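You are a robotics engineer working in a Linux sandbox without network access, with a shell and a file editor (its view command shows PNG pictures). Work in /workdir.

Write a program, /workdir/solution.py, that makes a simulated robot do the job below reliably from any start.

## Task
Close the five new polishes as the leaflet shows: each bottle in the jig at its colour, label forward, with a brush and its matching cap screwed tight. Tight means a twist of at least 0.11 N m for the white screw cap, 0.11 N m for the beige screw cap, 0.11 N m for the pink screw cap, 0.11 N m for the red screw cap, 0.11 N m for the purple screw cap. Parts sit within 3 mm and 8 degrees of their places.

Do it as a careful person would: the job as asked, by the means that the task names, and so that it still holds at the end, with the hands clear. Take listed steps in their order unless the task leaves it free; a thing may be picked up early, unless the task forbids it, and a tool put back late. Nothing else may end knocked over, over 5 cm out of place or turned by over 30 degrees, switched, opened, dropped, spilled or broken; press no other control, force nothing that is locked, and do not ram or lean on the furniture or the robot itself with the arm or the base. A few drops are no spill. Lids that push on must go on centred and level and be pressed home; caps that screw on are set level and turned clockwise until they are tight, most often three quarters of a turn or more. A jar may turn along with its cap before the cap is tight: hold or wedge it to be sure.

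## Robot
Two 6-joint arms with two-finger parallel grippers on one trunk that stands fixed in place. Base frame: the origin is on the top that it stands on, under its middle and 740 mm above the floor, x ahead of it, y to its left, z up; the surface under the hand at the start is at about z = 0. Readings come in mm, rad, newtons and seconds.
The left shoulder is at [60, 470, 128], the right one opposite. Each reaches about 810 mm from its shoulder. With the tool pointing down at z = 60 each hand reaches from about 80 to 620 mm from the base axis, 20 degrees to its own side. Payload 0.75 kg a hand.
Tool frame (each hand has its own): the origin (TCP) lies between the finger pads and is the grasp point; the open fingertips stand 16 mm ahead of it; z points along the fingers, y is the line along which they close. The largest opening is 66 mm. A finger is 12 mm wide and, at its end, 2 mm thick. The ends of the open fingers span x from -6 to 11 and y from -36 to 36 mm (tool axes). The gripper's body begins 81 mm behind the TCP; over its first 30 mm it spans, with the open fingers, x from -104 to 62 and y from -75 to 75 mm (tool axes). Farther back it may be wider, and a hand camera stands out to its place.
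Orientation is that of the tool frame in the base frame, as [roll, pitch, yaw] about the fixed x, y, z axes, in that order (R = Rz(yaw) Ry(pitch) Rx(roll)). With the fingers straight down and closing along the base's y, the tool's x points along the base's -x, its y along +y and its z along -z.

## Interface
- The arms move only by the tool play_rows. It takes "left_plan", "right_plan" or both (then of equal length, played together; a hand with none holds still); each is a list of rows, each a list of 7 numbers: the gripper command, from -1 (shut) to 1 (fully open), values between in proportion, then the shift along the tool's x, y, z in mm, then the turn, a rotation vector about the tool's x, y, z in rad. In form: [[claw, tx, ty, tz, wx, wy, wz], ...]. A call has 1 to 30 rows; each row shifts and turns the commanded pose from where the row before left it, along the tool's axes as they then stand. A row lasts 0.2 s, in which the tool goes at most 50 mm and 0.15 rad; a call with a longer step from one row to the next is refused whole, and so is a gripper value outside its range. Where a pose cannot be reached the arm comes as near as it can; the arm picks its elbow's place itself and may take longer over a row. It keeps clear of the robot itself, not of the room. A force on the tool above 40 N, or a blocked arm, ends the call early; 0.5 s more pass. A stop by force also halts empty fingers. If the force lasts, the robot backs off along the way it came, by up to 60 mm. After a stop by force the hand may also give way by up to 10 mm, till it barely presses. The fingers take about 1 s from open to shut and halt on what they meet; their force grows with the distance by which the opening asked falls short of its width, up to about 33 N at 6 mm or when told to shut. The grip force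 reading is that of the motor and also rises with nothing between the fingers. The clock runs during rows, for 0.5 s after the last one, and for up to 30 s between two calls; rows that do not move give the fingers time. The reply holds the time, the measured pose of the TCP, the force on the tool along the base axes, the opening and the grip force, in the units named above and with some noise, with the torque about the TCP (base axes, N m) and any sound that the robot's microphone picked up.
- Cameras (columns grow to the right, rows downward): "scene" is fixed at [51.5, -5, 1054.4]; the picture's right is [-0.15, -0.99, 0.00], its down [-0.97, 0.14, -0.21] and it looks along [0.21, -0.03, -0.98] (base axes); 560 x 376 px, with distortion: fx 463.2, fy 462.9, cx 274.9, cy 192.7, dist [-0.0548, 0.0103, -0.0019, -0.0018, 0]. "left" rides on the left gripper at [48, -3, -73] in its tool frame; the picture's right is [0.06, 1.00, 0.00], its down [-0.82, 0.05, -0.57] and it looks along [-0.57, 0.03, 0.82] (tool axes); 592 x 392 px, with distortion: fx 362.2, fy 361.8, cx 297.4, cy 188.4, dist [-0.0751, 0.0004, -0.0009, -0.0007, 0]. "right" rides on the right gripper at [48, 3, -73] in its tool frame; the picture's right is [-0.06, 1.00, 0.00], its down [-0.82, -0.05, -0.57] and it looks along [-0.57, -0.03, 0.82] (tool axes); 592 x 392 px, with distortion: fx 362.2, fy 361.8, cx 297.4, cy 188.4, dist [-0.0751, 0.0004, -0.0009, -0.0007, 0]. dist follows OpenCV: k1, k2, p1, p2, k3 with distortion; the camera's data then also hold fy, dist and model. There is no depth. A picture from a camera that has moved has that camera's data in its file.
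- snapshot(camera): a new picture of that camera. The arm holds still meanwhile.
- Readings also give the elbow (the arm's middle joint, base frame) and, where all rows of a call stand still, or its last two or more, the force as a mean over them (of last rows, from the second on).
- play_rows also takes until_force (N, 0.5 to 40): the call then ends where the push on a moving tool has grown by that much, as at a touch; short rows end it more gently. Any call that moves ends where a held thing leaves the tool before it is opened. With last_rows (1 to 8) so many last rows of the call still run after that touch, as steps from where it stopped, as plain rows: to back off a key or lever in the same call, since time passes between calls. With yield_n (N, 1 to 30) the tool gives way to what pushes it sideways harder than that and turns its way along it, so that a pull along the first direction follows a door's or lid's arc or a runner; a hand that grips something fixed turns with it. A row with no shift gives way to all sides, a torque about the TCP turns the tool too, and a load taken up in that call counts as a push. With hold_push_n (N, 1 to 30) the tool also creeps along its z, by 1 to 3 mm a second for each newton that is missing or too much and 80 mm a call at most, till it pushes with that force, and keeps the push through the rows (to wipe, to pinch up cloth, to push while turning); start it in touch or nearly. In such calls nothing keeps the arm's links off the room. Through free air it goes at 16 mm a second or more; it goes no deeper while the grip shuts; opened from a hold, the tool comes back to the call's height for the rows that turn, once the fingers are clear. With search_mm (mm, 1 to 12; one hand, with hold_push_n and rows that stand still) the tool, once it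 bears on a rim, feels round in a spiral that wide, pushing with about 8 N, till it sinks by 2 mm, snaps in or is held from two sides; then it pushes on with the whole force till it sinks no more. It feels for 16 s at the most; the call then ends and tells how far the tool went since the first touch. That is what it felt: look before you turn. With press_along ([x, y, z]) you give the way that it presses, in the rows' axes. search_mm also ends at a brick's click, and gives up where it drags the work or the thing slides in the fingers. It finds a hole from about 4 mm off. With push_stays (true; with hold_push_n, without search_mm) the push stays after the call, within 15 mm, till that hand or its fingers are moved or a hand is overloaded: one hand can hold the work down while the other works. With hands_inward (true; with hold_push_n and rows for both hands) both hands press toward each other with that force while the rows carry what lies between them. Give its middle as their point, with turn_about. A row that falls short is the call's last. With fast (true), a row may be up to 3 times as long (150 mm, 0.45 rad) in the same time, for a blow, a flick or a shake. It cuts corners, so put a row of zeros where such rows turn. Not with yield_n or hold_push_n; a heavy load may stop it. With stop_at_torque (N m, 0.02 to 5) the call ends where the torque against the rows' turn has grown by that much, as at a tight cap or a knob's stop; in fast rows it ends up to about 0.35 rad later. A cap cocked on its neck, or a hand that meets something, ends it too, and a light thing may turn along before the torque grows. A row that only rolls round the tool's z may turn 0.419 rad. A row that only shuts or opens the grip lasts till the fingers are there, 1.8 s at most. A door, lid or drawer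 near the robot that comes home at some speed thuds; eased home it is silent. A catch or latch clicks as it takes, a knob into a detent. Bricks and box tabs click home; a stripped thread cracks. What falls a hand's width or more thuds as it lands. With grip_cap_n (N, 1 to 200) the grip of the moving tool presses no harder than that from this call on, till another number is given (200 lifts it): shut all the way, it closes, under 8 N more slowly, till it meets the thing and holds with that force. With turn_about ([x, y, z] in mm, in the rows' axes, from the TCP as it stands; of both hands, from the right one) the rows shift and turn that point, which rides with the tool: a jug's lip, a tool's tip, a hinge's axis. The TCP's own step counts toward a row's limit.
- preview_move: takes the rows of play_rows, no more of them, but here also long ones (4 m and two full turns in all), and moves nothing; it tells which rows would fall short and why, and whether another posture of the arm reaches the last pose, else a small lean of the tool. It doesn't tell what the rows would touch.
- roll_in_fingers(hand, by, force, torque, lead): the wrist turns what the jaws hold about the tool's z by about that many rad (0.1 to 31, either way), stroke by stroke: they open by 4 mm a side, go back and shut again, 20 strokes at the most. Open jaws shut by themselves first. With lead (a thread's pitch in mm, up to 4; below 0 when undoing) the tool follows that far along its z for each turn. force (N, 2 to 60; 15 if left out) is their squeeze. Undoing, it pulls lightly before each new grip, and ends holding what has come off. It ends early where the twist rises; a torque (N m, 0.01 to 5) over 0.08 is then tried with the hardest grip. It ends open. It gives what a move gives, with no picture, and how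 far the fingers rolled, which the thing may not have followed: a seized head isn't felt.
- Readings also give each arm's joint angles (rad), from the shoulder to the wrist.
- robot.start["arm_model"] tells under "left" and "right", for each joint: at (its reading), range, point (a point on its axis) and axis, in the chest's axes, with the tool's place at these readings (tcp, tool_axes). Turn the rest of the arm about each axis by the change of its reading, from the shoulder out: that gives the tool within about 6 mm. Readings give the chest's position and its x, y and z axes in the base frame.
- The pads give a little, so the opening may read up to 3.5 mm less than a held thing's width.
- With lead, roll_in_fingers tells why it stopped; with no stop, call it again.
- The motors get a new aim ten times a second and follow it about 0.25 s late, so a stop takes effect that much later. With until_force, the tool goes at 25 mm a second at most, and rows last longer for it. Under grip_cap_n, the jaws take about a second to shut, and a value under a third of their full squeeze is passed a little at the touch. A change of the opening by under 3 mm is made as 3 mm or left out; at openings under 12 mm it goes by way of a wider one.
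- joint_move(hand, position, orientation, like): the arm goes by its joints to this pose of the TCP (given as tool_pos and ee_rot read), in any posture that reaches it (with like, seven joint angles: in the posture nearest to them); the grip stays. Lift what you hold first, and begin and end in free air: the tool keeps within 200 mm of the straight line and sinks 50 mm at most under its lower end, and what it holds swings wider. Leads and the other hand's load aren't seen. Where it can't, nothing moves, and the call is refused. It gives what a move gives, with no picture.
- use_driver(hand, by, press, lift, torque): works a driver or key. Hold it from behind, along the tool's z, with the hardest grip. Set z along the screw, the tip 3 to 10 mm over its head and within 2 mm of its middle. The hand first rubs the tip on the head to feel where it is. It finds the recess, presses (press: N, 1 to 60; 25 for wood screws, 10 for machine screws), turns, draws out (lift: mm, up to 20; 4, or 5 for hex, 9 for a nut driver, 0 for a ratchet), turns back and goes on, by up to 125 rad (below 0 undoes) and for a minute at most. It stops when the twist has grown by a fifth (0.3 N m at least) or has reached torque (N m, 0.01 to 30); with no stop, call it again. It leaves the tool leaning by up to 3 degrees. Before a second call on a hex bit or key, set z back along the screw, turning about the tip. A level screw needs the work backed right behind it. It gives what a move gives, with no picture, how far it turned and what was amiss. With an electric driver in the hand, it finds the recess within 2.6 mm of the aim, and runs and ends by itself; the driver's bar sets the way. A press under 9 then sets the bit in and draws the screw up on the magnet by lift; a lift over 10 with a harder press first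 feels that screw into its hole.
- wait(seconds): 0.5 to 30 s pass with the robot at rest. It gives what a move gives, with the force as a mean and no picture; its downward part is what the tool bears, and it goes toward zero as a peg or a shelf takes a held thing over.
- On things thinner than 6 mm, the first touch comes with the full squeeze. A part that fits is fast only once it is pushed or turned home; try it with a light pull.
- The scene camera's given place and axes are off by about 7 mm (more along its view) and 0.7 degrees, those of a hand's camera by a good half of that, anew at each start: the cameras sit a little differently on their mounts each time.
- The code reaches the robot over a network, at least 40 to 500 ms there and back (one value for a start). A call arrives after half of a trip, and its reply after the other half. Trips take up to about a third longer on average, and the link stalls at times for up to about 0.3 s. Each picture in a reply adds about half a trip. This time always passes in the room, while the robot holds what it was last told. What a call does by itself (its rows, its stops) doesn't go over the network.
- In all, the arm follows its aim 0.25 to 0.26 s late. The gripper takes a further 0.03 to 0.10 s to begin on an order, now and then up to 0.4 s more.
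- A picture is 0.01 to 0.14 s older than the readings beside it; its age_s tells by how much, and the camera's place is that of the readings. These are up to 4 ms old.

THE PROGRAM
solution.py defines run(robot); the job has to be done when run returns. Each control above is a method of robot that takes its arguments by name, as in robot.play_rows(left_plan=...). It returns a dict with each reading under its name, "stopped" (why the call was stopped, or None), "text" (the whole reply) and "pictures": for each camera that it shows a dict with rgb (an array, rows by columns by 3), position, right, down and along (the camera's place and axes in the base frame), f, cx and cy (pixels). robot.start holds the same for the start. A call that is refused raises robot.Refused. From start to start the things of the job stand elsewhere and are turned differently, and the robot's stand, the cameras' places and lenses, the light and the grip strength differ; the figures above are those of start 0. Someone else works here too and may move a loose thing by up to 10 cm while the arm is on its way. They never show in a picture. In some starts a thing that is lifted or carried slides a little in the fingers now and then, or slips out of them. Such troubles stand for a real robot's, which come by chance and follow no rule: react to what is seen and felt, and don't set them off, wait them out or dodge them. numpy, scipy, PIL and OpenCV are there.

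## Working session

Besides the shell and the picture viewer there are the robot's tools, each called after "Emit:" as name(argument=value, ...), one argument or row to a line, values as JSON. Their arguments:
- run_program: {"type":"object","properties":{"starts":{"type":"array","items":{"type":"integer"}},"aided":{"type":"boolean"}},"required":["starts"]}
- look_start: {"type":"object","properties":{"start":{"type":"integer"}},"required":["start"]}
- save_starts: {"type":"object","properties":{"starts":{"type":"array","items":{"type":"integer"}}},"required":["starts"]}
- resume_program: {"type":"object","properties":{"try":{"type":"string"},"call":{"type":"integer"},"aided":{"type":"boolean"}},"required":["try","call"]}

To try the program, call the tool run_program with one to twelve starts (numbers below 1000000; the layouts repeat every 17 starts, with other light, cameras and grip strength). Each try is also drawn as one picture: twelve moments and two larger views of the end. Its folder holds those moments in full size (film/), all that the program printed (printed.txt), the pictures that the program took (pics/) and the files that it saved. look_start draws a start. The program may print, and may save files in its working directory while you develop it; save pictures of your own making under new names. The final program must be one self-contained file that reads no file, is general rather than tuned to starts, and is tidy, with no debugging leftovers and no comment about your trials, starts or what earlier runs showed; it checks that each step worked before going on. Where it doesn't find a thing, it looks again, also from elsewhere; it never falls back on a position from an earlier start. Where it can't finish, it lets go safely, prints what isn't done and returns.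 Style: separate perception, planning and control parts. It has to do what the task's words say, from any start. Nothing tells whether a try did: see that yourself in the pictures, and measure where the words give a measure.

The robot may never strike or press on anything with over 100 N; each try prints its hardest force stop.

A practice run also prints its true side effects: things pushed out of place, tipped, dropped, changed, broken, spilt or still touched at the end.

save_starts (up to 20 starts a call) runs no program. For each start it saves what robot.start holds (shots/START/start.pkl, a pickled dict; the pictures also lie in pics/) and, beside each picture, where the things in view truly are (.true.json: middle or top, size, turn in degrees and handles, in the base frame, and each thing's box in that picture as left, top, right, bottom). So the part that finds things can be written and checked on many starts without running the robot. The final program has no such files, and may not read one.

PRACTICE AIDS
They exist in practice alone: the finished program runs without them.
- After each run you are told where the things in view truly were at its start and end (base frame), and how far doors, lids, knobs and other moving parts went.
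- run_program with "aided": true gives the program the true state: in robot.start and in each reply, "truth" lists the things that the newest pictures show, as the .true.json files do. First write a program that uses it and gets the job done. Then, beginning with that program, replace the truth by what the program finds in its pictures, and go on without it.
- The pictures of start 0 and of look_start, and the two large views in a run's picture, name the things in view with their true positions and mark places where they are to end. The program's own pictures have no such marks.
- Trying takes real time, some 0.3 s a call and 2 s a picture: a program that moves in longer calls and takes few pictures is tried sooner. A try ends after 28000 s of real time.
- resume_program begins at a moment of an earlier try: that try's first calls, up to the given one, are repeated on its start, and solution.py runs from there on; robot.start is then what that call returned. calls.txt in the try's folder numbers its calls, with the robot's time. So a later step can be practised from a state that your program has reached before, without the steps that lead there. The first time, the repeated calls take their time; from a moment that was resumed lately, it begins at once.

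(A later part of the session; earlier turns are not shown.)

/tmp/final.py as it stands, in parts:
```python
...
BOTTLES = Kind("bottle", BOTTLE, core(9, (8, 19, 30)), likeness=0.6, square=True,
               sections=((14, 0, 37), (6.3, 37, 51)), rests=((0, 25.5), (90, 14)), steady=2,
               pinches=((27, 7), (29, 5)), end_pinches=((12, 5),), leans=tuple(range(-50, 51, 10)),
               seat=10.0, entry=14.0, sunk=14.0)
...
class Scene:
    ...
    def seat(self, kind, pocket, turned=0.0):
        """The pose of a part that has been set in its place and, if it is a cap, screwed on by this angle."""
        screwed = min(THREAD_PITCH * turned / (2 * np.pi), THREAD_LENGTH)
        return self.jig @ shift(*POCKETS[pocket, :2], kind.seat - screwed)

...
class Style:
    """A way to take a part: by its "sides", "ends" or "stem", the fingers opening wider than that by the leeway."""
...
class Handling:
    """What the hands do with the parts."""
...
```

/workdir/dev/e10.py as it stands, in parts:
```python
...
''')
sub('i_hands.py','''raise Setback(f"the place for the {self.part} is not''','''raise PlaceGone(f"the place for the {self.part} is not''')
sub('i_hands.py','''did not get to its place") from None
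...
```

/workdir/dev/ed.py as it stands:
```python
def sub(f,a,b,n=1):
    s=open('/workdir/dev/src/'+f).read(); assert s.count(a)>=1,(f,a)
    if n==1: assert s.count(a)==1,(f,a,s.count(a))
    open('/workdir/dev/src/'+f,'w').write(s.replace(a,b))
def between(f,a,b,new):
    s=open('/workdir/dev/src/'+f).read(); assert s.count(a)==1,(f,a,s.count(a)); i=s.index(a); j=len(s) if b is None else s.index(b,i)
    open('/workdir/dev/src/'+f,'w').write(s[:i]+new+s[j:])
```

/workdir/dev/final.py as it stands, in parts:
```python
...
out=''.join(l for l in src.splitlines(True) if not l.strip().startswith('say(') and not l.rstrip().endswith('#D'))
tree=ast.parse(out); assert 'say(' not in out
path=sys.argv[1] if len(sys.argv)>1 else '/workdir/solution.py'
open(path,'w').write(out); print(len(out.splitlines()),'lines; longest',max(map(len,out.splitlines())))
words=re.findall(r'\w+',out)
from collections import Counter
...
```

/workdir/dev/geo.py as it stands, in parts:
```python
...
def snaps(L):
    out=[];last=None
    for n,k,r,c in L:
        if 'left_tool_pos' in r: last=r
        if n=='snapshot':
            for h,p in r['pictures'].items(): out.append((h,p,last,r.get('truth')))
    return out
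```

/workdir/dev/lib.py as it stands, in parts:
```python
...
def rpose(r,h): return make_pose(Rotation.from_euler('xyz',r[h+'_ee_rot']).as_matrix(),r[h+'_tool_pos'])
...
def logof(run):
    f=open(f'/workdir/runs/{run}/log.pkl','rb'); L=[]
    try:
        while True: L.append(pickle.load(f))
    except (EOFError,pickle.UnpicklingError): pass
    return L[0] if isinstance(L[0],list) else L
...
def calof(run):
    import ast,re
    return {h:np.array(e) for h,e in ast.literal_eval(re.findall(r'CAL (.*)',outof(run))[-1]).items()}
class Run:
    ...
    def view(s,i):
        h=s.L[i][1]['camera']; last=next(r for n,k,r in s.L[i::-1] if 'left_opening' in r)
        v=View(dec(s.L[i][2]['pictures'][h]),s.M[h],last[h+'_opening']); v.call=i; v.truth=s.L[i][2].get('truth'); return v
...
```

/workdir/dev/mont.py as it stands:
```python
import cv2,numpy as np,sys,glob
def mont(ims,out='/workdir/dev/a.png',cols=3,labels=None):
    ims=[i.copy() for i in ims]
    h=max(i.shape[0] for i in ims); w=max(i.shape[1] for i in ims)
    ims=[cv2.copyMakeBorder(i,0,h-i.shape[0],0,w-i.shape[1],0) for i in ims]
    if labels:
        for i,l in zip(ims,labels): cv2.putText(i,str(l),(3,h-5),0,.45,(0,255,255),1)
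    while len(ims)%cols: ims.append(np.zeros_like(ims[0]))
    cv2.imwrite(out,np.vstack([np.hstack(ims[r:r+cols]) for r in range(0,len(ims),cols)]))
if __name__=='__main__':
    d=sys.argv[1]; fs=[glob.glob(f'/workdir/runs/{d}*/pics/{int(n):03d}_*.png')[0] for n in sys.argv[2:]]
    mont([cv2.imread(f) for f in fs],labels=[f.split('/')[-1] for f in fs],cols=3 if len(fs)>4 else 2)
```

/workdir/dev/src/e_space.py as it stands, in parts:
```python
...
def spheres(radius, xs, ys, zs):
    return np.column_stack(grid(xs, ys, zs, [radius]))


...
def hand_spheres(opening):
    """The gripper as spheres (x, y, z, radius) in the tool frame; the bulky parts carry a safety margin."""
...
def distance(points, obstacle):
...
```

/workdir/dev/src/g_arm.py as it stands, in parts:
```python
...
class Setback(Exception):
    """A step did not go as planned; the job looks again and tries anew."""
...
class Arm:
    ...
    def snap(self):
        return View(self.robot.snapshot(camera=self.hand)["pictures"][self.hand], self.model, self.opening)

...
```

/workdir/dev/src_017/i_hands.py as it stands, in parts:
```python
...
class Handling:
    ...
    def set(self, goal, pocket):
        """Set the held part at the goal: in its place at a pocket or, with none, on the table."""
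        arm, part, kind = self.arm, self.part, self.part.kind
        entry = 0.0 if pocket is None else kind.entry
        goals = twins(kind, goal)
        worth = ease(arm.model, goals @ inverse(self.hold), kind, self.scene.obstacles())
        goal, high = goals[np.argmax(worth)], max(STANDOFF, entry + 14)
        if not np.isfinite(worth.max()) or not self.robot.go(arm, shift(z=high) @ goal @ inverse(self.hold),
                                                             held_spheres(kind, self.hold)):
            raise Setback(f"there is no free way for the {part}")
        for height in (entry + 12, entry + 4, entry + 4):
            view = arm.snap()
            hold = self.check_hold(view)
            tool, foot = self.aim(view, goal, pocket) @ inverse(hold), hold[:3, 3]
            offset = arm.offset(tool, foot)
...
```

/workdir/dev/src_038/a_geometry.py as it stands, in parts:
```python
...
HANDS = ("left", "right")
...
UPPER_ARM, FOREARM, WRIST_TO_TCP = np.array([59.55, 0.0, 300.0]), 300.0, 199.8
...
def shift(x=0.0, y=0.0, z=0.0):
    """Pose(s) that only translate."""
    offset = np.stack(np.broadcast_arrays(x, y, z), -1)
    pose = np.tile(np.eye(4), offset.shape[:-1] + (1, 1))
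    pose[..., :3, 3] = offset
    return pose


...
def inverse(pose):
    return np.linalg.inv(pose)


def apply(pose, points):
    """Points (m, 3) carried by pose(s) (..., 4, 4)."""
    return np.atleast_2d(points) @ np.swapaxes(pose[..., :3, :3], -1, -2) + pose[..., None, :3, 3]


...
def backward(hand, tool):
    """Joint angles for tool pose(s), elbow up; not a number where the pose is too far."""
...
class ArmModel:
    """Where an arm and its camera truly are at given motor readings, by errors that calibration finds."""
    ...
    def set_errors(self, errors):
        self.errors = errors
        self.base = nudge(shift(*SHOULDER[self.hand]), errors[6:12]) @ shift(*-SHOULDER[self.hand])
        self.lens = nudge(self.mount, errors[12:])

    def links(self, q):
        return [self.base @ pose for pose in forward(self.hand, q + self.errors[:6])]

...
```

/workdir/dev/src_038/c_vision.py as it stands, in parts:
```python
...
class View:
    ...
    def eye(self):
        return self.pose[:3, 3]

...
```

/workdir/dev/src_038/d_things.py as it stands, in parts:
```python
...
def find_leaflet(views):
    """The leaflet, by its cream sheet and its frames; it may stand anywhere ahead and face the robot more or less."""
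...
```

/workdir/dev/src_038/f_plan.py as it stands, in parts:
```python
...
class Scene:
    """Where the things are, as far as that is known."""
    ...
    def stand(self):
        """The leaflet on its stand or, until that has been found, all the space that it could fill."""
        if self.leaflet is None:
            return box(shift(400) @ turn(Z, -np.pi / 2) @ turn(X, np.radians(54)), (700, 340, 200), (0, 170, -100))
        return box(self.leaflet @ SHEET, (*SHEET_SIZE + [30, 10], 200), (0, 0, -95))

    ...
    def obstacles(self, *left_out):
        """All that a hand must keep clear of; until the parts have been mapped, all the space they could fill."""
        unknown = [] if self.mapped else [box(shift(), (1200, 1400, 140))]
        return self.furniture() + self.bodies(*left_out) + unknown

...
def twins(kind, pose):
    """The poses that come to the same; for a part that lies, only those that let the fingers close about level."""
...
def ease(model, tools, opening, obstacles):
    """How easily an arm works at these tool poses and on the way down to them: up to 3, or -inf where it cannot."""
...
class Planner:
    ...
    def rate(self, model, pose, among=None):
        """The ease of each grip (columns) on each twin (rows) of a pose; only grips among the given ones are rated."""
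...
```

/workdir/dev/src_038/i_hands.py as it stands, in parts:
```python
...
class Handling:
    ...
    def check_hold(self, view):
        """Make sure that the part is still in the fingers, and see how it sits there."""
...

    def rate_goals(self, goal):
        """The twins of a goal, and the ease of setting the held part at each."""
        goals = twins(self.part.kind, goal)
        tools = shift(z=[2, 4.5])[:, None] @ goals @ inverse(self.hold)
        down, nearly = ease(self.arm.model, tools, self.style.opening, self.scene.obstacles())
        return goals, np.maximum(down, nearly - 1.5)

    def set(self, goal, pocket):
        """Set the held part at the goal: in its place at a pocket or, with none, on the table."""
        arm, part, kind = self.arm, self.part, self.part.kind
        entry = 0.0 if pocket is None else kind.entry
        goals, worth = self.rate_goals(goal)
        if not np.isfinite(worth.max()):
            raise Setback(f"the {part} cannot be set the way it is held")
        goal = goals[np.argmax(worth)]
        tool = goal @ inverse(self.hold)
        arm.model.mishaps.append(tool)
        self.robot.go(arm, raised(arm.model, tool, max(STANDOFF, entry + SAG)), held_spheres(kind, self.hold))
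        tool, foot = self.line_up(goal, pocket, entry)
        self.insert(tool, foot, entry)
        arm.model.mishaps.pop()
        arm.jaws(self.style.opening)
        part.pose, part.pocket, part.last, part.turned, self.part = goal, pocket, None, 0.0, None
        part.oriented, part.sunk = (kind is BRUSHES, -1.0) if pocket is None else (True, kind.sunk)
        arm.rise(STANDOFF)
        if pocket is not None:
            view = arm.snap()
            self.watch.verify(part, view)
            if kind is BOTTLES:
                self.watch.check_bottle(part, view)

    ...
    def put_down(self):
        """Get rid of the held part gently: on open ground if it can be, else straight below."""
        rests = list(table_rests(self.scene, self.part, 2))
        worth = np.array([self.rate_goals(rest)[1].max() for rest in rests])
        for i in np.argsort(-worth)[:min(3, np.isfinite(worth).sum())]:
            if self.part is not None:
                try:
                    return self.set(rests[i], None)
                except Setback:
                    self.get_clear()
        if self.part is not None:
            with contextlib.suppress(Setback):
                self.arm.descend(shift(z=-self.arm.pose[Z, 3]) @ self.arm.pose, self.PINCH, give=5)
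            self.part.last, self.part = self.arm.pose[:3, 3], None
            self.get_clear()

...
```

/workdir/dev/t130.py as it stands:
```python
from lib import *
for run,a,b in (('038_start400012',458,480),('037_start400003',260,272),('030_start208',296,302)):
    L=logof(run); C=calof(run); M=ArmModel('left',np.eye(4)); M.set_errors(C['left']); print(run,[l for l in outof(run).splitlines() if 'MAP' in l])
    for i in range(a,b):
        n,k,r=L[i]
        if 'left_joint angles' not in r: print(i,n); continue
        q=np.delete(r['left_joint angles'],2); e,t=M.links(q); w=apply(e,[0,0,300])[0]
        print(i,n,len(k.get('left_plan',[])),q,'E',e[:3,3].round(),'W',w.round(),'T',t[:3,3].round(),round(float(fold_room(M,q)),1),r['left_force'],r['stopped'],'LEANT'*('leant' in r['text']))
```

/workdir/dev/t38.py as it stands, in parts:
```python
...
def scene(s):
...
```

```bash
cd /workdir/dev; sed -i "s/q=np.delete(r\['left_joint angles'\],2)/q=backward('left',rpose(r,'left'))/" t130.py; python t130.py | cut -c1-200; python - <<'E'
from lib import *
L=logof('038_start400012')
for t in L[0][2]['truth']: print(t['name'],t.get('centre'),t.get('size'))
print(L[460][2]['text'])
E
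```

```text
038_start400012 ['[76] MAP jig [245.11  47.48] -90.64178774862113 leaflet [408.96  72.47] rack [ 295.15 -221.27]']
458 play_rows 3 [-0.72  0.58  1.54 -0.53  1.72  2.52] E [218. 327. 347.] W [409. 154. 193.] T [257. 155.  63.] 22.3 [0.2, -0.5, 2.4] None 
459 snapshot
460 play_rows 6 [-0.66  0.9   1.32 -0.78  2.12  2.52] E [272. 301. 268.] W [460. 152.  88.] T [263. 154.  55.] -5.3 [-6.1, 4.2, 1.7] None LEANT
461 play_rows 3 [-0.66  0.9   1.32 -0.78  2.12  2.52] E [272. 301. 268.] W [460. 151.  89.] T [263. 154.  55.] -5.4 [-3.8, 1.7, 2.3] None 
462 play_rows 3 [-0.66  0.9   1.32 -0.79  2.13  2.52] E [273. 301. 267.] W [461. 152.  87.] T [264. 155.  55.] -6.1 [-5.2, 2.4, 2.2] None LEANT
463 snapshot
464 play_rows 3 [-0.65  0.91  1.32 -0.78  2.13  2.53] E [274. 301. 266.] W [462. 153.  84.] T [264. 156.  52.] -6.3 [-4.2, 2.4, 6.4] None LEANT
465 play_rows 3 [-0.65  0.91  1.31 -0.78  2.13  2.53] E [274. 301. 266.] W [462. 153.  84.] T [264. 156.  52.] -6.3 [-6.4, 4.7, 10.9] None 
466 play_rows 2 [-0.66  0.87  1.37 -0.74  2.03  2.55] E [269. 302. 275.] W [452. 155.  89.] T [259. 155.  41.] -0.7 [-4.0, 3.4, -0.5] stopped in row 2 (left hand): it sank and bears again, or is held 
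467 play_rows 3 [-0.66  0.92  1.31 -0.78  2.12  2.5 ] E [274. 299. 263.] W [459. 150.  80.] T [262. 154.  48.] -4.3 [-14.3, 11.9, 22.6] None 
468 play_rows 2 [-0.68  0.95  1.27 -0.79  2.19  2.56] E [274. 292. 254.] W [458. 139.  74.] T [260. 152.  53.] -12.4 [9.9, -5.2, 5.0] None LEANT
469 play_rows 3 [-0.67  0.9   1.33 -0.79  2.12  2.53] E [270. 298. 268.] W [454. 148.  84.] T [256. 152.  53.] -5.7 [5.8, -4.9, 4.9] None 
470 play_rows 3 [-0.67  0.9   1.33 -0.79  2.12  2.53] E [270. 298. 267.] W [454. 148.  83.] T [256. 153.  52.] -6.0 [-5.5, 2.0, 22.2] None 
471 play_rows 3 [-0.67  0.9   1.34 -0.79  2.12  2.54] E [270. 298. 268.] W [452. 149.  82.] T [255. 153.  52.] -6.2 [8.2, -4.1, 7.1] None 
472 play_rows 2 [-0.67  0.9   1.34 -0.79  2.12  2.54] E [270. 298. 268.] W [452. 149.  82.] T [254. 153.  52.] -6.1 [6.6, -2.9, 5.7] None 
473 play_rows 7 [-0.68  0.81  1.37 -0.82  2.16  2.46] E [258. 305. 291.] W [447. 147. 119.] T [249. 153.  91.] -6.0 [4.8, -3.9, -5.1] None 
474 play_rows 2 [-0.68  0.81  1.37 -0.82  2.16  2.46] E [258. 305. 291.] W [447. 147. 120.] T [249. 153.  91.] -6.0 [5.1, -3.6, -5.4] None 
475 play_rows 3 [-0.68  0.79  1.37 -0.83  2.17  2.44] E [256. 306. 296.] W [447. 147. 128.] T [249. 153. 100.] -6.2 [5.0, -4.5, -4.7] None 
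476 play_rows 2 [-0.68  0.79  1.37 -0.83  2.17  2.44] E [256. 306. 296.] W [446. 147. 129.] T [249. 153. 100.] -6.2 [5.8, -3.7, -3.7] None 
477 play_rows 2 [-0.68  0.79  1.37 -0.83  2.17  2.44] E [255. 306. 296.] W [446. 147. 129.] T [249. 153. 100.] -6.3 [4.6, -3.5, -3.3] None 
478 play_rows 30 [-1.41 -0.03  2.17 -0.05  1.17 -0.35] E [ 67. 421. 430.] W [106. 170. 271.] T [ 91. 199.  74.] 58.6 [1.0, -5.3, -0.6] None 
479 play_rows 1 [-1.41 -0.03  2.17 -0.05  1.17 -0.35] E [ 67. 421. 430.] W [106. 170. 271.] T [ 91. 199.  74.] 58.6 [1.5, -5.2, -1.2] None 
037_start400003 ['[76] MAP jig [252.62  49.31] -89.91586316870601 leaflet [412.18 -14.04] rack [ 310.67 -226.61]']
260 play_rows 4 [-1.15  0.57  0.96 -0.02  1.96 -0.02] E [151. 276. 350.] W [273.   2. 361.] T [242.  64. 173.] 43.6 [-3.5, 7.7, -3.0] None 
261 snapshot
262 play_rows 11 [-1.28  0.08  1.95  0.22  0.81 -0.62] E [ 88. 390. 423.] W [165. 133. 289.] T [213.  86. 101.] 63.2 [2.6, -6.7, -0.1] None 
263 snapshot
264 play_rows 30 [-1.06  1.    0.42 -0.11  2.05  2.85] E [205. 222. 241.] W [351. -37. 285.] T [303.  11.  97.] -17.8 [-7.0, 9.1, -1.1] None 
265 play_rows 3 [-1.06  0.99  0.43 -0.11  2.04  2.85] E [205. 222. 242.] W [351. -36. 285.] T [303.  11.  97.] -17.1 [-4.8, 9.0, -1.4] None 
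266 snapshot
267 play_rows 4 [-1.06  1.02  0.37 -0.11  2.07  2.85] E [206. 219. 234.] W [352. -38. 284.] T [303.  11.  96.] -20.8 [-4.4, 8.3, -1.0] None 
268 play_rows 30 [-1.03  0.48  1.35 -0.32  1.18 -0.34] E [164. 305. 367.] W [313.  57. 286.] T [277.   6.  97.] 58.2 [4.9, -7.8, -0.9] None 
269 play_rows 21 [-1.01  0.15  1.95 -0.46  0.63 -2.25] E [120. 382. 417.] W [257. 164. 263.] T [258.  66.  89.] 47.6 [3.7, -5.3, -0.4] None 
270 snapshot
271 play_rows 3 [-1.01  0.16  1.97 -0.46  0.59 -2.24] E [122. 378. 415.] W [257. 165. 253.] T [260.  67.  79.] 48.5 [1.4, -0.1, 1.7] None 
030_start208 ['[76] MAP jig [218.55  15.84] 9.056838517226474 leaflet [420.46  57.23] rack [ 303.47 -220.12]']
296 play_rows 16 [-1.42  0.56  1.18  0.01  1.5   2.52] E [ 97. 267. 353.] W [145. -25. 305.] T [132. -12. 106.] 33.7 [-1.0, 7.7, -1.1] None 
297 play_rows 4 [-1.42  0.56  1.18  0.01  1.5   2.52] E [ 97. 267. 353.] W [145. -25. 306.] T [133. -12. 107.] 33.7 [-1.1, 7.9, -1.5] None 
298 snapshot
299 play_rows 7 [-1.42  0.96  0.51 -0.02  2.03  2.88] E [108. 196. 252.] W [157. -98. 285.] T [132. -35.  97.] -16.2 [-1.3, 13.5, -2.0] None 
300 snapshot
301 play_rows 30 [-0.41 -0.27  1.82  0.03  1.68  0.41] E [ 40. 482. 433.] W [317. 367. 442.] T [302. 365. 242.] 46.1 [4.6, -1.4, 3.0] None 
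capping jig [250.0, 50.0, 12.0] [270.0, 72.0, 24.0]
square white bottle [232.0, 323.0, 34.0] [28.0, 28.0, 51.0]
polish brush [303.0, -144.0, 38.0] [12.0, 12.0, 51.0]
square beige bottle [302.0, 259.0, 34.0] [28.0, 28.0, 51.0]
polish brush [303.0, -181.0, 38.0] [12.0, 12.0, 51.0]
square pink bottle [238.0, 367.0, 34.0] [28.0, 28.0, 51.0]
polish brush [303.0, -218.0, 38.0] [12.0, 12.0, 51.0]
square red bottle [304.0, 321.0, 34.0] [28.0, 28.0, 51.0]
polish brush [303.0, -255.0, 38.0] [12.0, 12.0, 51.0]
square purple bottle [230.0, 262.0, 34.0] [28.0, 28.0, 51.0]
polish brush [303.0, -292.0, 38.0] [12.0, 12.0, 51.0]
white screw cap [195.0, -240.0, 19.0] [22.0, 22.0, 32.0]
beige screw cap [124.0, -99.0, 11.0] [22.0, 22.0, 32.0]
pink screw cap [195.0, -386.0, 11.0] [22.0, 22.0, 32.0]
red screw cap [180.0, -173.0, 19.0] [22.0, 22.0, 32.0]
purple screw cap [272.0, -224.0, 19.0] [22.0, 22.0, 32.0]
t: 782.2
left_tool_pos: [267.5, 157.0, 54.7]
left_ee_rot: [-3.06, 1.4, 0.082]
left_force: [-6.1, 4.2, 1.7]
left_mean force: [-5.9, 4.72, 2.02]
left_moment: [0.02, -0.18, 0.06]
left_opening: 27.1
left_grasp_force: 21.4
left_joint angles: [0.66, 0.897, 0.0, 1.318, 0.784, 2.119, -2.519]
left_elbow: [275.1, 304.2, 268.9]
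right_tool_pos: [256.5, -425.9, 219.3]
right_ee_rot: [3.044, 0.064, -3.131]
right_force: [0.3, 0.1, 0.6]
right_mean force: [-0.3, -0.04, 0.2]
right_moment: [-0.04, -0.02, 0.0]
right_opening: 66.0
right_grasp_force: 0.1
right_joint angles: [0.131, -0.579, 0.0, 2.129, 0.091, 1.517, 0.113]
right_elbow: [-53.0, -485.2, 412.0]
left joints allow a turn about the tool's z of: [0.524, -5.411]
the left forearm leant on something, up to 6 N
chest position: [-0.1, -0.0, 128.1]
chest axes: [[1.0, 0.0, 0.0], [0.0, 1.0, 0.0], [0.0, 0.0, 1.0]]
```

```bash
cd /workdir/dev; grep -n "SHEET" src/b_shapes.py; cat > t131.py <<'E'
from lib import *
run='038_start400012'
L=logof(run); C=calof(run); M=ArmModel('left',np.eye(4)); M.set_errors(C['left'])
print([t for t in L[0][2]['truth'] if 'eaf' in t['name']])
R=Run(run); sc=Scene(); sc.leaflet=find_leaflet([R.view(i) for i in R.snaps[:36]]); print(sc.leaflet)
for i in range(456,479):
    n,k,r=L[i]
    if 'left_joint angles' not in r: continue
    q=backward('left',rpose(r,'left')); e,t=M.links(q); b=hand_spheres(28); fa=spheres(42, [0], [0], np.linspace(0, FOREARM - 40, 6))
    print(i,(distance(apply(t,b[:,:3]),sc.stand())-b[:,3]).min().round(1),(distance(apply(e,fa[:,:3]),sc.stand())-fa[:,3]).min().round(1),'LEANT'*('leant' in r['text']))
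E
python t131.py; grep -n "SLID" /workdir/runs/03[0-2]_*/out.txt | cut -c1-140 | head -40
```

```text
77:SHEET, SHEET_SIZE = turn(X, np.radians(60)) @ shift(y=153), np.array([420.0, 306.0])
78:LEAFLET = np.vstack([marking(apply(SHEET @ shift(y=y), rectangle(half_x, half_y, 0)), SHEET[:3, Z], step=8)
[]
[[  0.16   0.99  -0.   408.96]
 [ -0.99   0.16  -0.    72.47]
 [ -0.     0.     1.     1.93]
 [  0.     0.     0.     1.  ]]
457 32.1 67.0 
458 31.2 66.1 
460 -64.7 -27.9 LEANT
461 -64.6 -27.7 
462 -66.5 -29.6 LEANT
464 -68.2 -31.3 LEANT
465 -68.3 -31.4 
466 -58.4 -21.6 
467 -67.8 -31.1 
468 -68.5 -32.1 LEANT
469 -60.6 -24.0 
470 -61.2 -24.6 
471 -60.9 -24.3 
472 -60.6 -24.0 
473 -37.4 -1.1 
474 -37.1 -0.9 
475 -33.0 3.2 
476 -32.3 3.9 
477 -32.1 4.1 
478 248.9 343.9 
/workdir/runs/031_start300004/out.txt:565:[743]   HOLD red cap [ 1.4   0.02  0.88  0.01 -2.33 -0.01] SLID [-0.6439, 0.0002, -0.7651, 19.2266
/workdir/runs/031_start300008/out.txt:439:[548]   HOLD purple cap [ 3.22  0.13  4.59 -0.    9.91  0.01] SLID [-0.3493, 0.0005, -0.937, 22.87
/workdir/runs/031_start300008/out.txt:505:[640]   HOLD red cap [-3.92  0.15  0.99 -0.02  2.25 -0.04] SLID [-0.4936, 0.0003, 0.8697, -15.4065
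/workdir/runs/032_start216/out.txt:489:[623]   HOLD purple cap [-2.32 -0.02  4.7   0.01 -0.04 -0.01] SLID [-0.7067, -0.0008, -0.7076, 17.810
```

```bash
cd /workdir/dev; cp src_038/e_space.py src_038/g_arm.py src/; python - <<'E'
from ed import *
between('i_hands.py','''    def rate_goals(self, goal):''','''    def set(self, goal, pocket):''','''    def rate(self, goals):
        """The ease of setting the part, as it is held, at each of these goals."""
        tools = shift(z=[2, 4.5])[:, None] @ goals @ inverse(self.hold)
        down, nearly = ease(self.arm.model, tools, self.style.opening, self.scene.obstacles())
        return np.maximum(down, nearly - 1.5)

''')
sub('i_hands.py','''        goals, worth = self.rate_goals(goal)
''','''        goals = twins(kind, goal)
        worth = self.rate(goals)
''')
sub('i_hands.py','''self.rate_goals(rest)[1].max()''','''self.rate(twins(self.part.kind, rest)).max()''')
sub('i_hands.py','''            view = arm.snap()
            hold = self.check_hold(view)
''','''            view, before = arm.snap(), self.hold
            hold = self.check_hold(view)
            if self.hold is not before and not np.isfinite(self.rate(goal[None])[0]):
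                raise Setback(f"the {self.part} has slid so far that the hand has no room to set it")
''')
E
diff -r src src_038
cat > t132.py <<'E'
# audit: how near do hand, wrist and forearm come to the modelled stand and robot?
from lib import *
import lib
lib.say=lambda *a:None
fa=spheres(42, [0], [0], np.linspace(0, FOREARM - 40, 6))
for run in sorted(os.path.basename(d) for p in sys.argv[1:] for d in glob.glob(f'/workdir/runs/{p}_*')):
    if not os.path.exists(f"/workdir/runs/{run}/log.pkl"): continue
    try:
        R=Run(run); sc=Scene(); sc.leaflet=find_leaflet([R.view(i) for i in R.snaps[:36]])
    except Exception as e: print(run,'skip',e); continue
    D=[]
    for i,(n,k,r) in enumerate(R.L):
        for h in HANDS:
            if h+'_plan' in k:
                e,t=R.M[h].links(backward(h,rpose(r,h))); b=hand_spheres(r[h+'_opening'])
                P=np.vstack([apply(t,b[:,:3]),apply(e,fa[:,:3])]); rad=np.r_[b[:,3],fa[:,3]]
                D.append((round((distance(P,sc.stand())-rad).min(),1),i))
    print(run,sorted(D)[:3],sum('leant' in r['text'] for n,k,r in R.L),flush=True)
E
(timeout 550 python t132.py 030 031 > a1.txt 2>&1 &) ; timeout 550 python t132.py 032 037 > a2.txt 2>&1; cat a1.txt a2.txt | sed 's/np.float64//g'
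```

```text
diff -r src/i_hands.py src_038/i_hands.py
120,121c120,122
<     def rate(self, goals):
<         """The ease of setting the part, as it is held, at each of these goals."""
---
>     def rate_goals(self, goal):
>         """The twins of a goal, and the ease of setting the held part at each."""
>         goals = twins(self.part.kind, goal)
124c125
<         return np.maximum(down, nearly - 1.5)
---
>         return goals, np.maximum(down, nearly - 1.5)
130,131c131
<         goals = twins(kind, goal)
<         worth = self.rate(goals)
---
>         goals, worth = self.rate_goals(goal)
156c156
<             view, before = arm.snap(), self.hold
---
>             view = arm.snap()
158,159d157
<             if self.hold is not before and not np.isfinite(self.rate(goal[None])[0]):
<                 raise Setback(f"the {self.part} has slid so far that the hand has no room to set it")
190c188
<         worth = np.array([self.rate(twins(self.part.kind, rest)).max() for rest in rests])
---
>         worth = np.array([self.rate_goals(rest)[1].max() for rest in rests])
030_start204 [((72.6), 220), ((72.9), 219), ((73.1), 218)] 0
030_start205 [((55.8), 213), ((55.9), 212), ((57.2), 211)] 0
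030_start206 [((29.7), 134), ((30.0), 135), ((31.6), 133)] 0
030_start207 [((27.8), 420), ((28.0), 421), ((43.4), 378)] 0
030_start208 [((24.2), 396), ((24.3), 397), ((28.7), 349)] 0
030_start209 [((55.9), 463), ((55.9), 464), ((57.0), 479)] 0
030_start210 [((54.0), 160), ((57.7), 162), ((61.7), 173)] 0
030_start211 [((65.3), 270), ((81.4), 398), ((82.4), 399)] 0
030_start212 [((23.7), 324), ((24.0), 325), ((32.6), 57)] 0
030_start213 [((23.4), 114), ((42.4), 937), ((42.6), 936)] 0
030_start214 [((47.3), 817), ((47.4), 815), ((47.6), 816)] 0
030_start215 [((41.9), 367), ((42.4), 368), ((58.3), 412)] 0
031_start300000 [((38.9), 327), ((39.7), 326), ((41.0), 325)] 0
031_start300001 [((36.6), 215), ((36.6), 216), ((38.8), 214)] 0
031_start300002 [((17.6), 338), ((18.5), 339), ((56.4), 59)] 0
031_start300003 [((25.1), 361), ((25.2), 362), ((28.3), 409)] 0
031_start300004 [((28.5), 422), ((28.5), 423), ((55.6), 467)] 0
032_start216 [((3.8), 161), ((5.2), 162), ((6.3), 160)] 0
032_start217 [((63.4), 411), ((63.6), 412), ((65.7), 279)] 0
032_start218 [((9.1), 856), ((9.4), 863), ((9.6), 864)] 0
032_start219 [((32.7), 558), ((32.8), 557), ((32.9), 552)] 0
032_start220 [((3.8), 905), ((4.0), 904), ((4.2), 906)] 0
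032_start233 [((40.4), 114), ((42.4), 115), ((42.7), 116)] 0
032_start234 [((60.4), 368), ((60.4), 369), ((67.4), 282)] 0
032_start235 [((8.4), 887), ((8.6), 886), ((9.8), 885)] 0
032_start236 [((17.9), 544), ((17.9), 545), ((18.1), 543)] 0
032_start237 [((4.8), 827), ((5.2), 828), ((5.3), 829)] 0
032_start242 [((17.6), 396), ((17.6), 397), ((33.0), 354)] 0
032_start247 [((45.1), 315), ((45.2), 316), ((61.2), 914)] 0
037_start400000 [((38.5), 409), ((38.5), 410), ((38.6), 411)] 0
037_start400001 [((67.8), 160), ((67.9), 161), ((68.1), 59)] 0
037_start400002 [((31.5), 125), ((45.7), 172), ((49.4), 219)] 0
037_start400003 [((48.5), 317), ((49.0), 316), ((51.4), 315)] 0
037_start400004 [((70.2), 139), ((70.5), 138), ((72.9), 137)] 0
037_start400005 [((30.7), 59), ((36.6), 277), ((36.8), 167)] 0
```

```bash
cd /workdir/dev; cat build.sh; sh build.sh; cat exp10.py >> /workdir/solution.py; python -c "import ast;ast.parse(open('/workdir/solution.py').read())"; cat exp10.py | head -60
```

```text
cd /workdir/dev; cat src/[a-z]_*.py devlog.py > ../solution.py; python -m pyflakes ../solution.py 2>/dev/null; python -c "compile(open('/workdir/solution.py').read(),'s','exec')"; wc -l ../solution.py
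2349 ../solution.py


import os as _os
_START=int(_os.getcwd().split('start')[-1])
if _START>=400000:
    _rng=np.random.default_rng(_START); _DONE={}
    _ins0=Handling.insert
    def _ins(H,tool,foot,entry):
        arm=H.arm
        if entry and H.part.kind is BOTTLES and H.part not in _DONE:
            _DONE[H.part]=1
            if (len(_DONE)+_START)%2:
                d=unit(tool[:3,X]*[1,1,0])*_rng.choice([-1,1])*_rng.uniform(3,4.5); say('PROVOKE catch',H.part,d)
                arm.centre(shift(*d)@tool,foot,0.7)
                arm.descend(shift(*d)@tool,foot,entry+1,step=5,give=5)
                arm.play([],rest=3,grip_cap_n=int(_rng.integers(5,9)))
                for k in range(1,int(_rng.integers(2,5))): arm.steer(raised(arm.model,shift(*d*(1-0.7*k))@tool,entry-4*k),foot)
                arm.play([],rest=3,grip_cap_n=200)
                say('   provoked',arm.offset(tool,foot),arm.push,[(t['centre'],t['tilt']) for t in arm.robot.snapshot(camera=arm.hand).get('truth',[]) if str(H.part) in t['name']])
                try: return _ins0(H,tool,foot,entry)
                finally: say('   inserted',arm.offset(tool,foot),[(t['centre'],t['tilt']) for t in arm.robot.snapshot(camera=arm.hand).get('truth',[]) if str(H.part) in t['name']])
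            a=bearing(H.scene.jig[:3,X])+_rng.integers(4)*np.pi/2+_rng.normal()*0.6; d=np.array([np.cos(a),np.sin(a),0])*_rng.uniform(4,11); say('PROVOKE tip',H.part,d)
            arm.centre(shift(*d)@tool,foot,0.7)
            arm.descend(shift(*d)@tool,foot,entry+0.5,step=5,give=5); return
        return _ins0(H,tool,foot,entry)
    Handling.insert=_ins
    _ver0=Watch.verify
    def _ver(W,part,view):
        say('   TRUE',[(t['centre'],t['yaw'],t['tilt']) for t in _TRUTH.get('last',[]) if str(part) in t['name']])
        return _ver0(W,part,view)
    Watch.verify=_ver
    _adv0=Job.persist
    def _work(J):
        scene=J.scene
        J.persist(J.watch.map_scene, lambda: scene.mapped)
        far_first = np.argsort(-np.linalg.norm(apply(scene.jig, POCKETS) - SHOULDER['left'], axis=1)).tolist()
        for pocket in 2 * far_first:
            J.persist(lambda: J.advance(BOTTLES, pocket), lambda: scene.lacking(pocket) is not BOTTLES)
    Job.work=_work
```

Emit:
run_program(
  starts=[400012],
  aided=true,
)

```text
start 400012: the program ran to its end; ended at 753 s after 440 calls; force stops 0; side effects: none; picture: runs/039_start400012/film.png
truly, at the start (base frame, mm): capping jig middle [250.0, 50.0, 12.0], turned -90.0 degrees; square white bottle middle [232.0, 323.0, 34.0], turned -92.0 degrees; polish brush middle [303.0, -144.0, 38.0], turned -90.0 degrees; square beige bottle middle [302.0, 259.0, 34.0], turned -92.0 degrees; polish brush middle [303.0, -181.0, 38.0], turned -90.0 degrees; square pink bottle middle [238.0, 367.0, 34.0], turned 98.0 degrees; polish brush middle [303.0, -218.0, 38.0], turned -90.0 degrees; square red bottle middle [304.0, 321.0, 34.0], turned -92.0 degrees; polish brush middle [303.0, -255.0, 38.0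], turned -90.0 degrees; square purple bottle middle [230.0, 262.0, 34.0], turned -92.0 degrees; polish brush middle [303.0, -292.0, 38.0], turned -90.0 degrees; white screw cap middle [195.0, -240.0, 19.0], turned -80.0 degrees; beige screw cap middle [124.0, -99.0, 11.0], turned 166.0 degrees; pink screw cap middle [195.0, -386.0, 11.0], turned -122.0 degrees; red screw cap middle [180.0, -173.0, 19.0], turned -135.0 degrees; purple screw cap middle [272.0, -224.0, 19.0], turned -86.0 degrees
truly, at the end (base frame, mm): capping jig middle [250.0, 50.0, 12.0], turned -90.0 degrees; square white bottle middle [255.0, 158.0, 36.0], turned -90.0 degrees; square beige bottle middle [256.0, 105.0, 36.0], turned -90.0 degrees; square pink bottle middle [256.0, 50.0, 36.0], turned -90.0 degrees; polish brush middle [303.0, -218.0, 38.0], turned -90.0 degrees; square red bottle middle [256.0, -4.0, 36.0], turned -91.0 degrees; polish brush middle [303.0, -255.0, 38.0], turned -90.0 degrees; square purple bottle middle [256.0, -58.0, 36.0], turned -90.0 degrees; polish brush middle [303.0, -292.0, 38.0], turned -90.0 degrees; white screw cap middle [195.0, -240.0, 19.0], turned -80.0 degrees; beige screw cap middle [124.0, -99.0, 11.0], turned 166.0 degrees; pink screw cap middle [195.0, -386.0, 11.0], turned -122.0 degrees; red screw cap middle [180.0, -173.0, 19.0], turned -135.0 degrees; purple screw cap middle [272.0, -224.0, 19.0], turned -86.0 degrees; bottle board middle [268.0, 322.0, 4.0], turned -92.0 degrees; cap board middle [260.0, -218.0, 27.0], turned -90.0 degrees
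setback: the red bottle is stuck in the mouth of its pocket
setback: the red bottle did not get to its place
setback: the pink bottle does not go in
setback: the beige bottle is stuck in the mouth of its pocket
setback: the beige bottle did not get to its place
setback: the white bottle does not go in
white polish: not done, it has no brush
beige polish: not done, it has no brush
pink polish: not done, it has no brush
red polish: not done, it has no brush
purple polish: not done, it has no brush
```

```bash
cd /workdir/dev; grep -c SLID ../runs/039_start400012/out.txt; grep -c leant ../runs/039_start400012/calls.txt ../runs/039_start400012/out.txt; cat > t133.py <<'E'
from lib import *
import re,types,ast
R=Run('038_start400012'); sc=Scene(); sc.leaflet=find_leaflet([R.view(i) for i in R.snaps[:36]]); sc.jig=R.jig; sc.mapped=True
for l in R.out.splitlines():
    if 'HOLD white bottle' in l and int(l[1:l.index(']')])<464:
        H=Handling.__new__(Handling); H.scene=sc; H.style=Style(BOTTLES); H.arm=types.SimpleNamespace(model=R.M['left'])
        H.hold=np.vstack([np.array(ast.literal_eval(l[l.rindex('['):])).reshape(3,4),[0,0,0,1]])
        print(l[:90],H.rate(sc.seat(BOTTLES,0)[None]))
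E
python t133.py; python final.py; python -c "compile(open('/workdir/solution.py').read(),'s','exec')"; grep -n -i "truth\|open(\|start[0-9]\|#D\|pickle" /workdir/solution.py; cp /workdir/solution.py solution_final_B.py
```

```text
2
../runs/039_start400012/calls.txt:0
../runs/039_start400012/out.txt:0
[390]   HOLD white bottle [ 0.28  0.16 -0.37 -0.08 -0.35 -0.  ]  [-0.0, -1.0, -0.002, 2.61 [3.]
[420]   HOLD white bottle [-0.13  0.12  0.1  -0.07 -0.27  0.14]  [0.0, 0.6433, -0.7656, 24 [2.48]
[425]   HOLD white bottle [ 0.15  0.03 -0.08  0.04 -0.23 -0.  ]  [-0.0025, 0.647, -0.7625, [2.48]
[427]   HOLD white bottle [-0.05  0.05  0.09  0.05 -0.16 -0.01]  [-0.0025, 0.647, -0.7625, [2.48]
[433]   HOLD white bottle [ 0.05  0.06 -0.15  0.08 -0.07 -0.1 ]  [-0.0025, 0.647, -0.7625, [2.48]
[454]   HOLD white bottle [ 0.29  0.43 -2.14 -0.02 -0.04  0.04]  [-0.0025, 0.647, -0.7625, [2.48]
[456]   HOLD white bottle [-0.96 -0.09 -0.98  0.03  0.01 -0.09]  [-0.0025, 0.647, -0.7625, [2.48]
[459]   HOLD white bottle [-4.11  0.19  3.14 -0.04 30.65  0.09] SLID [-0.0025, 0.647, -0.7 [2.48]
[463]   HOLD white bottle [-0.39 -0.01 -0.59 -0.01 -0.16  0.03]  [-0.0045, 0.1651, -0.9863 [-inf]
2284 lines; longest 120
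[]
```

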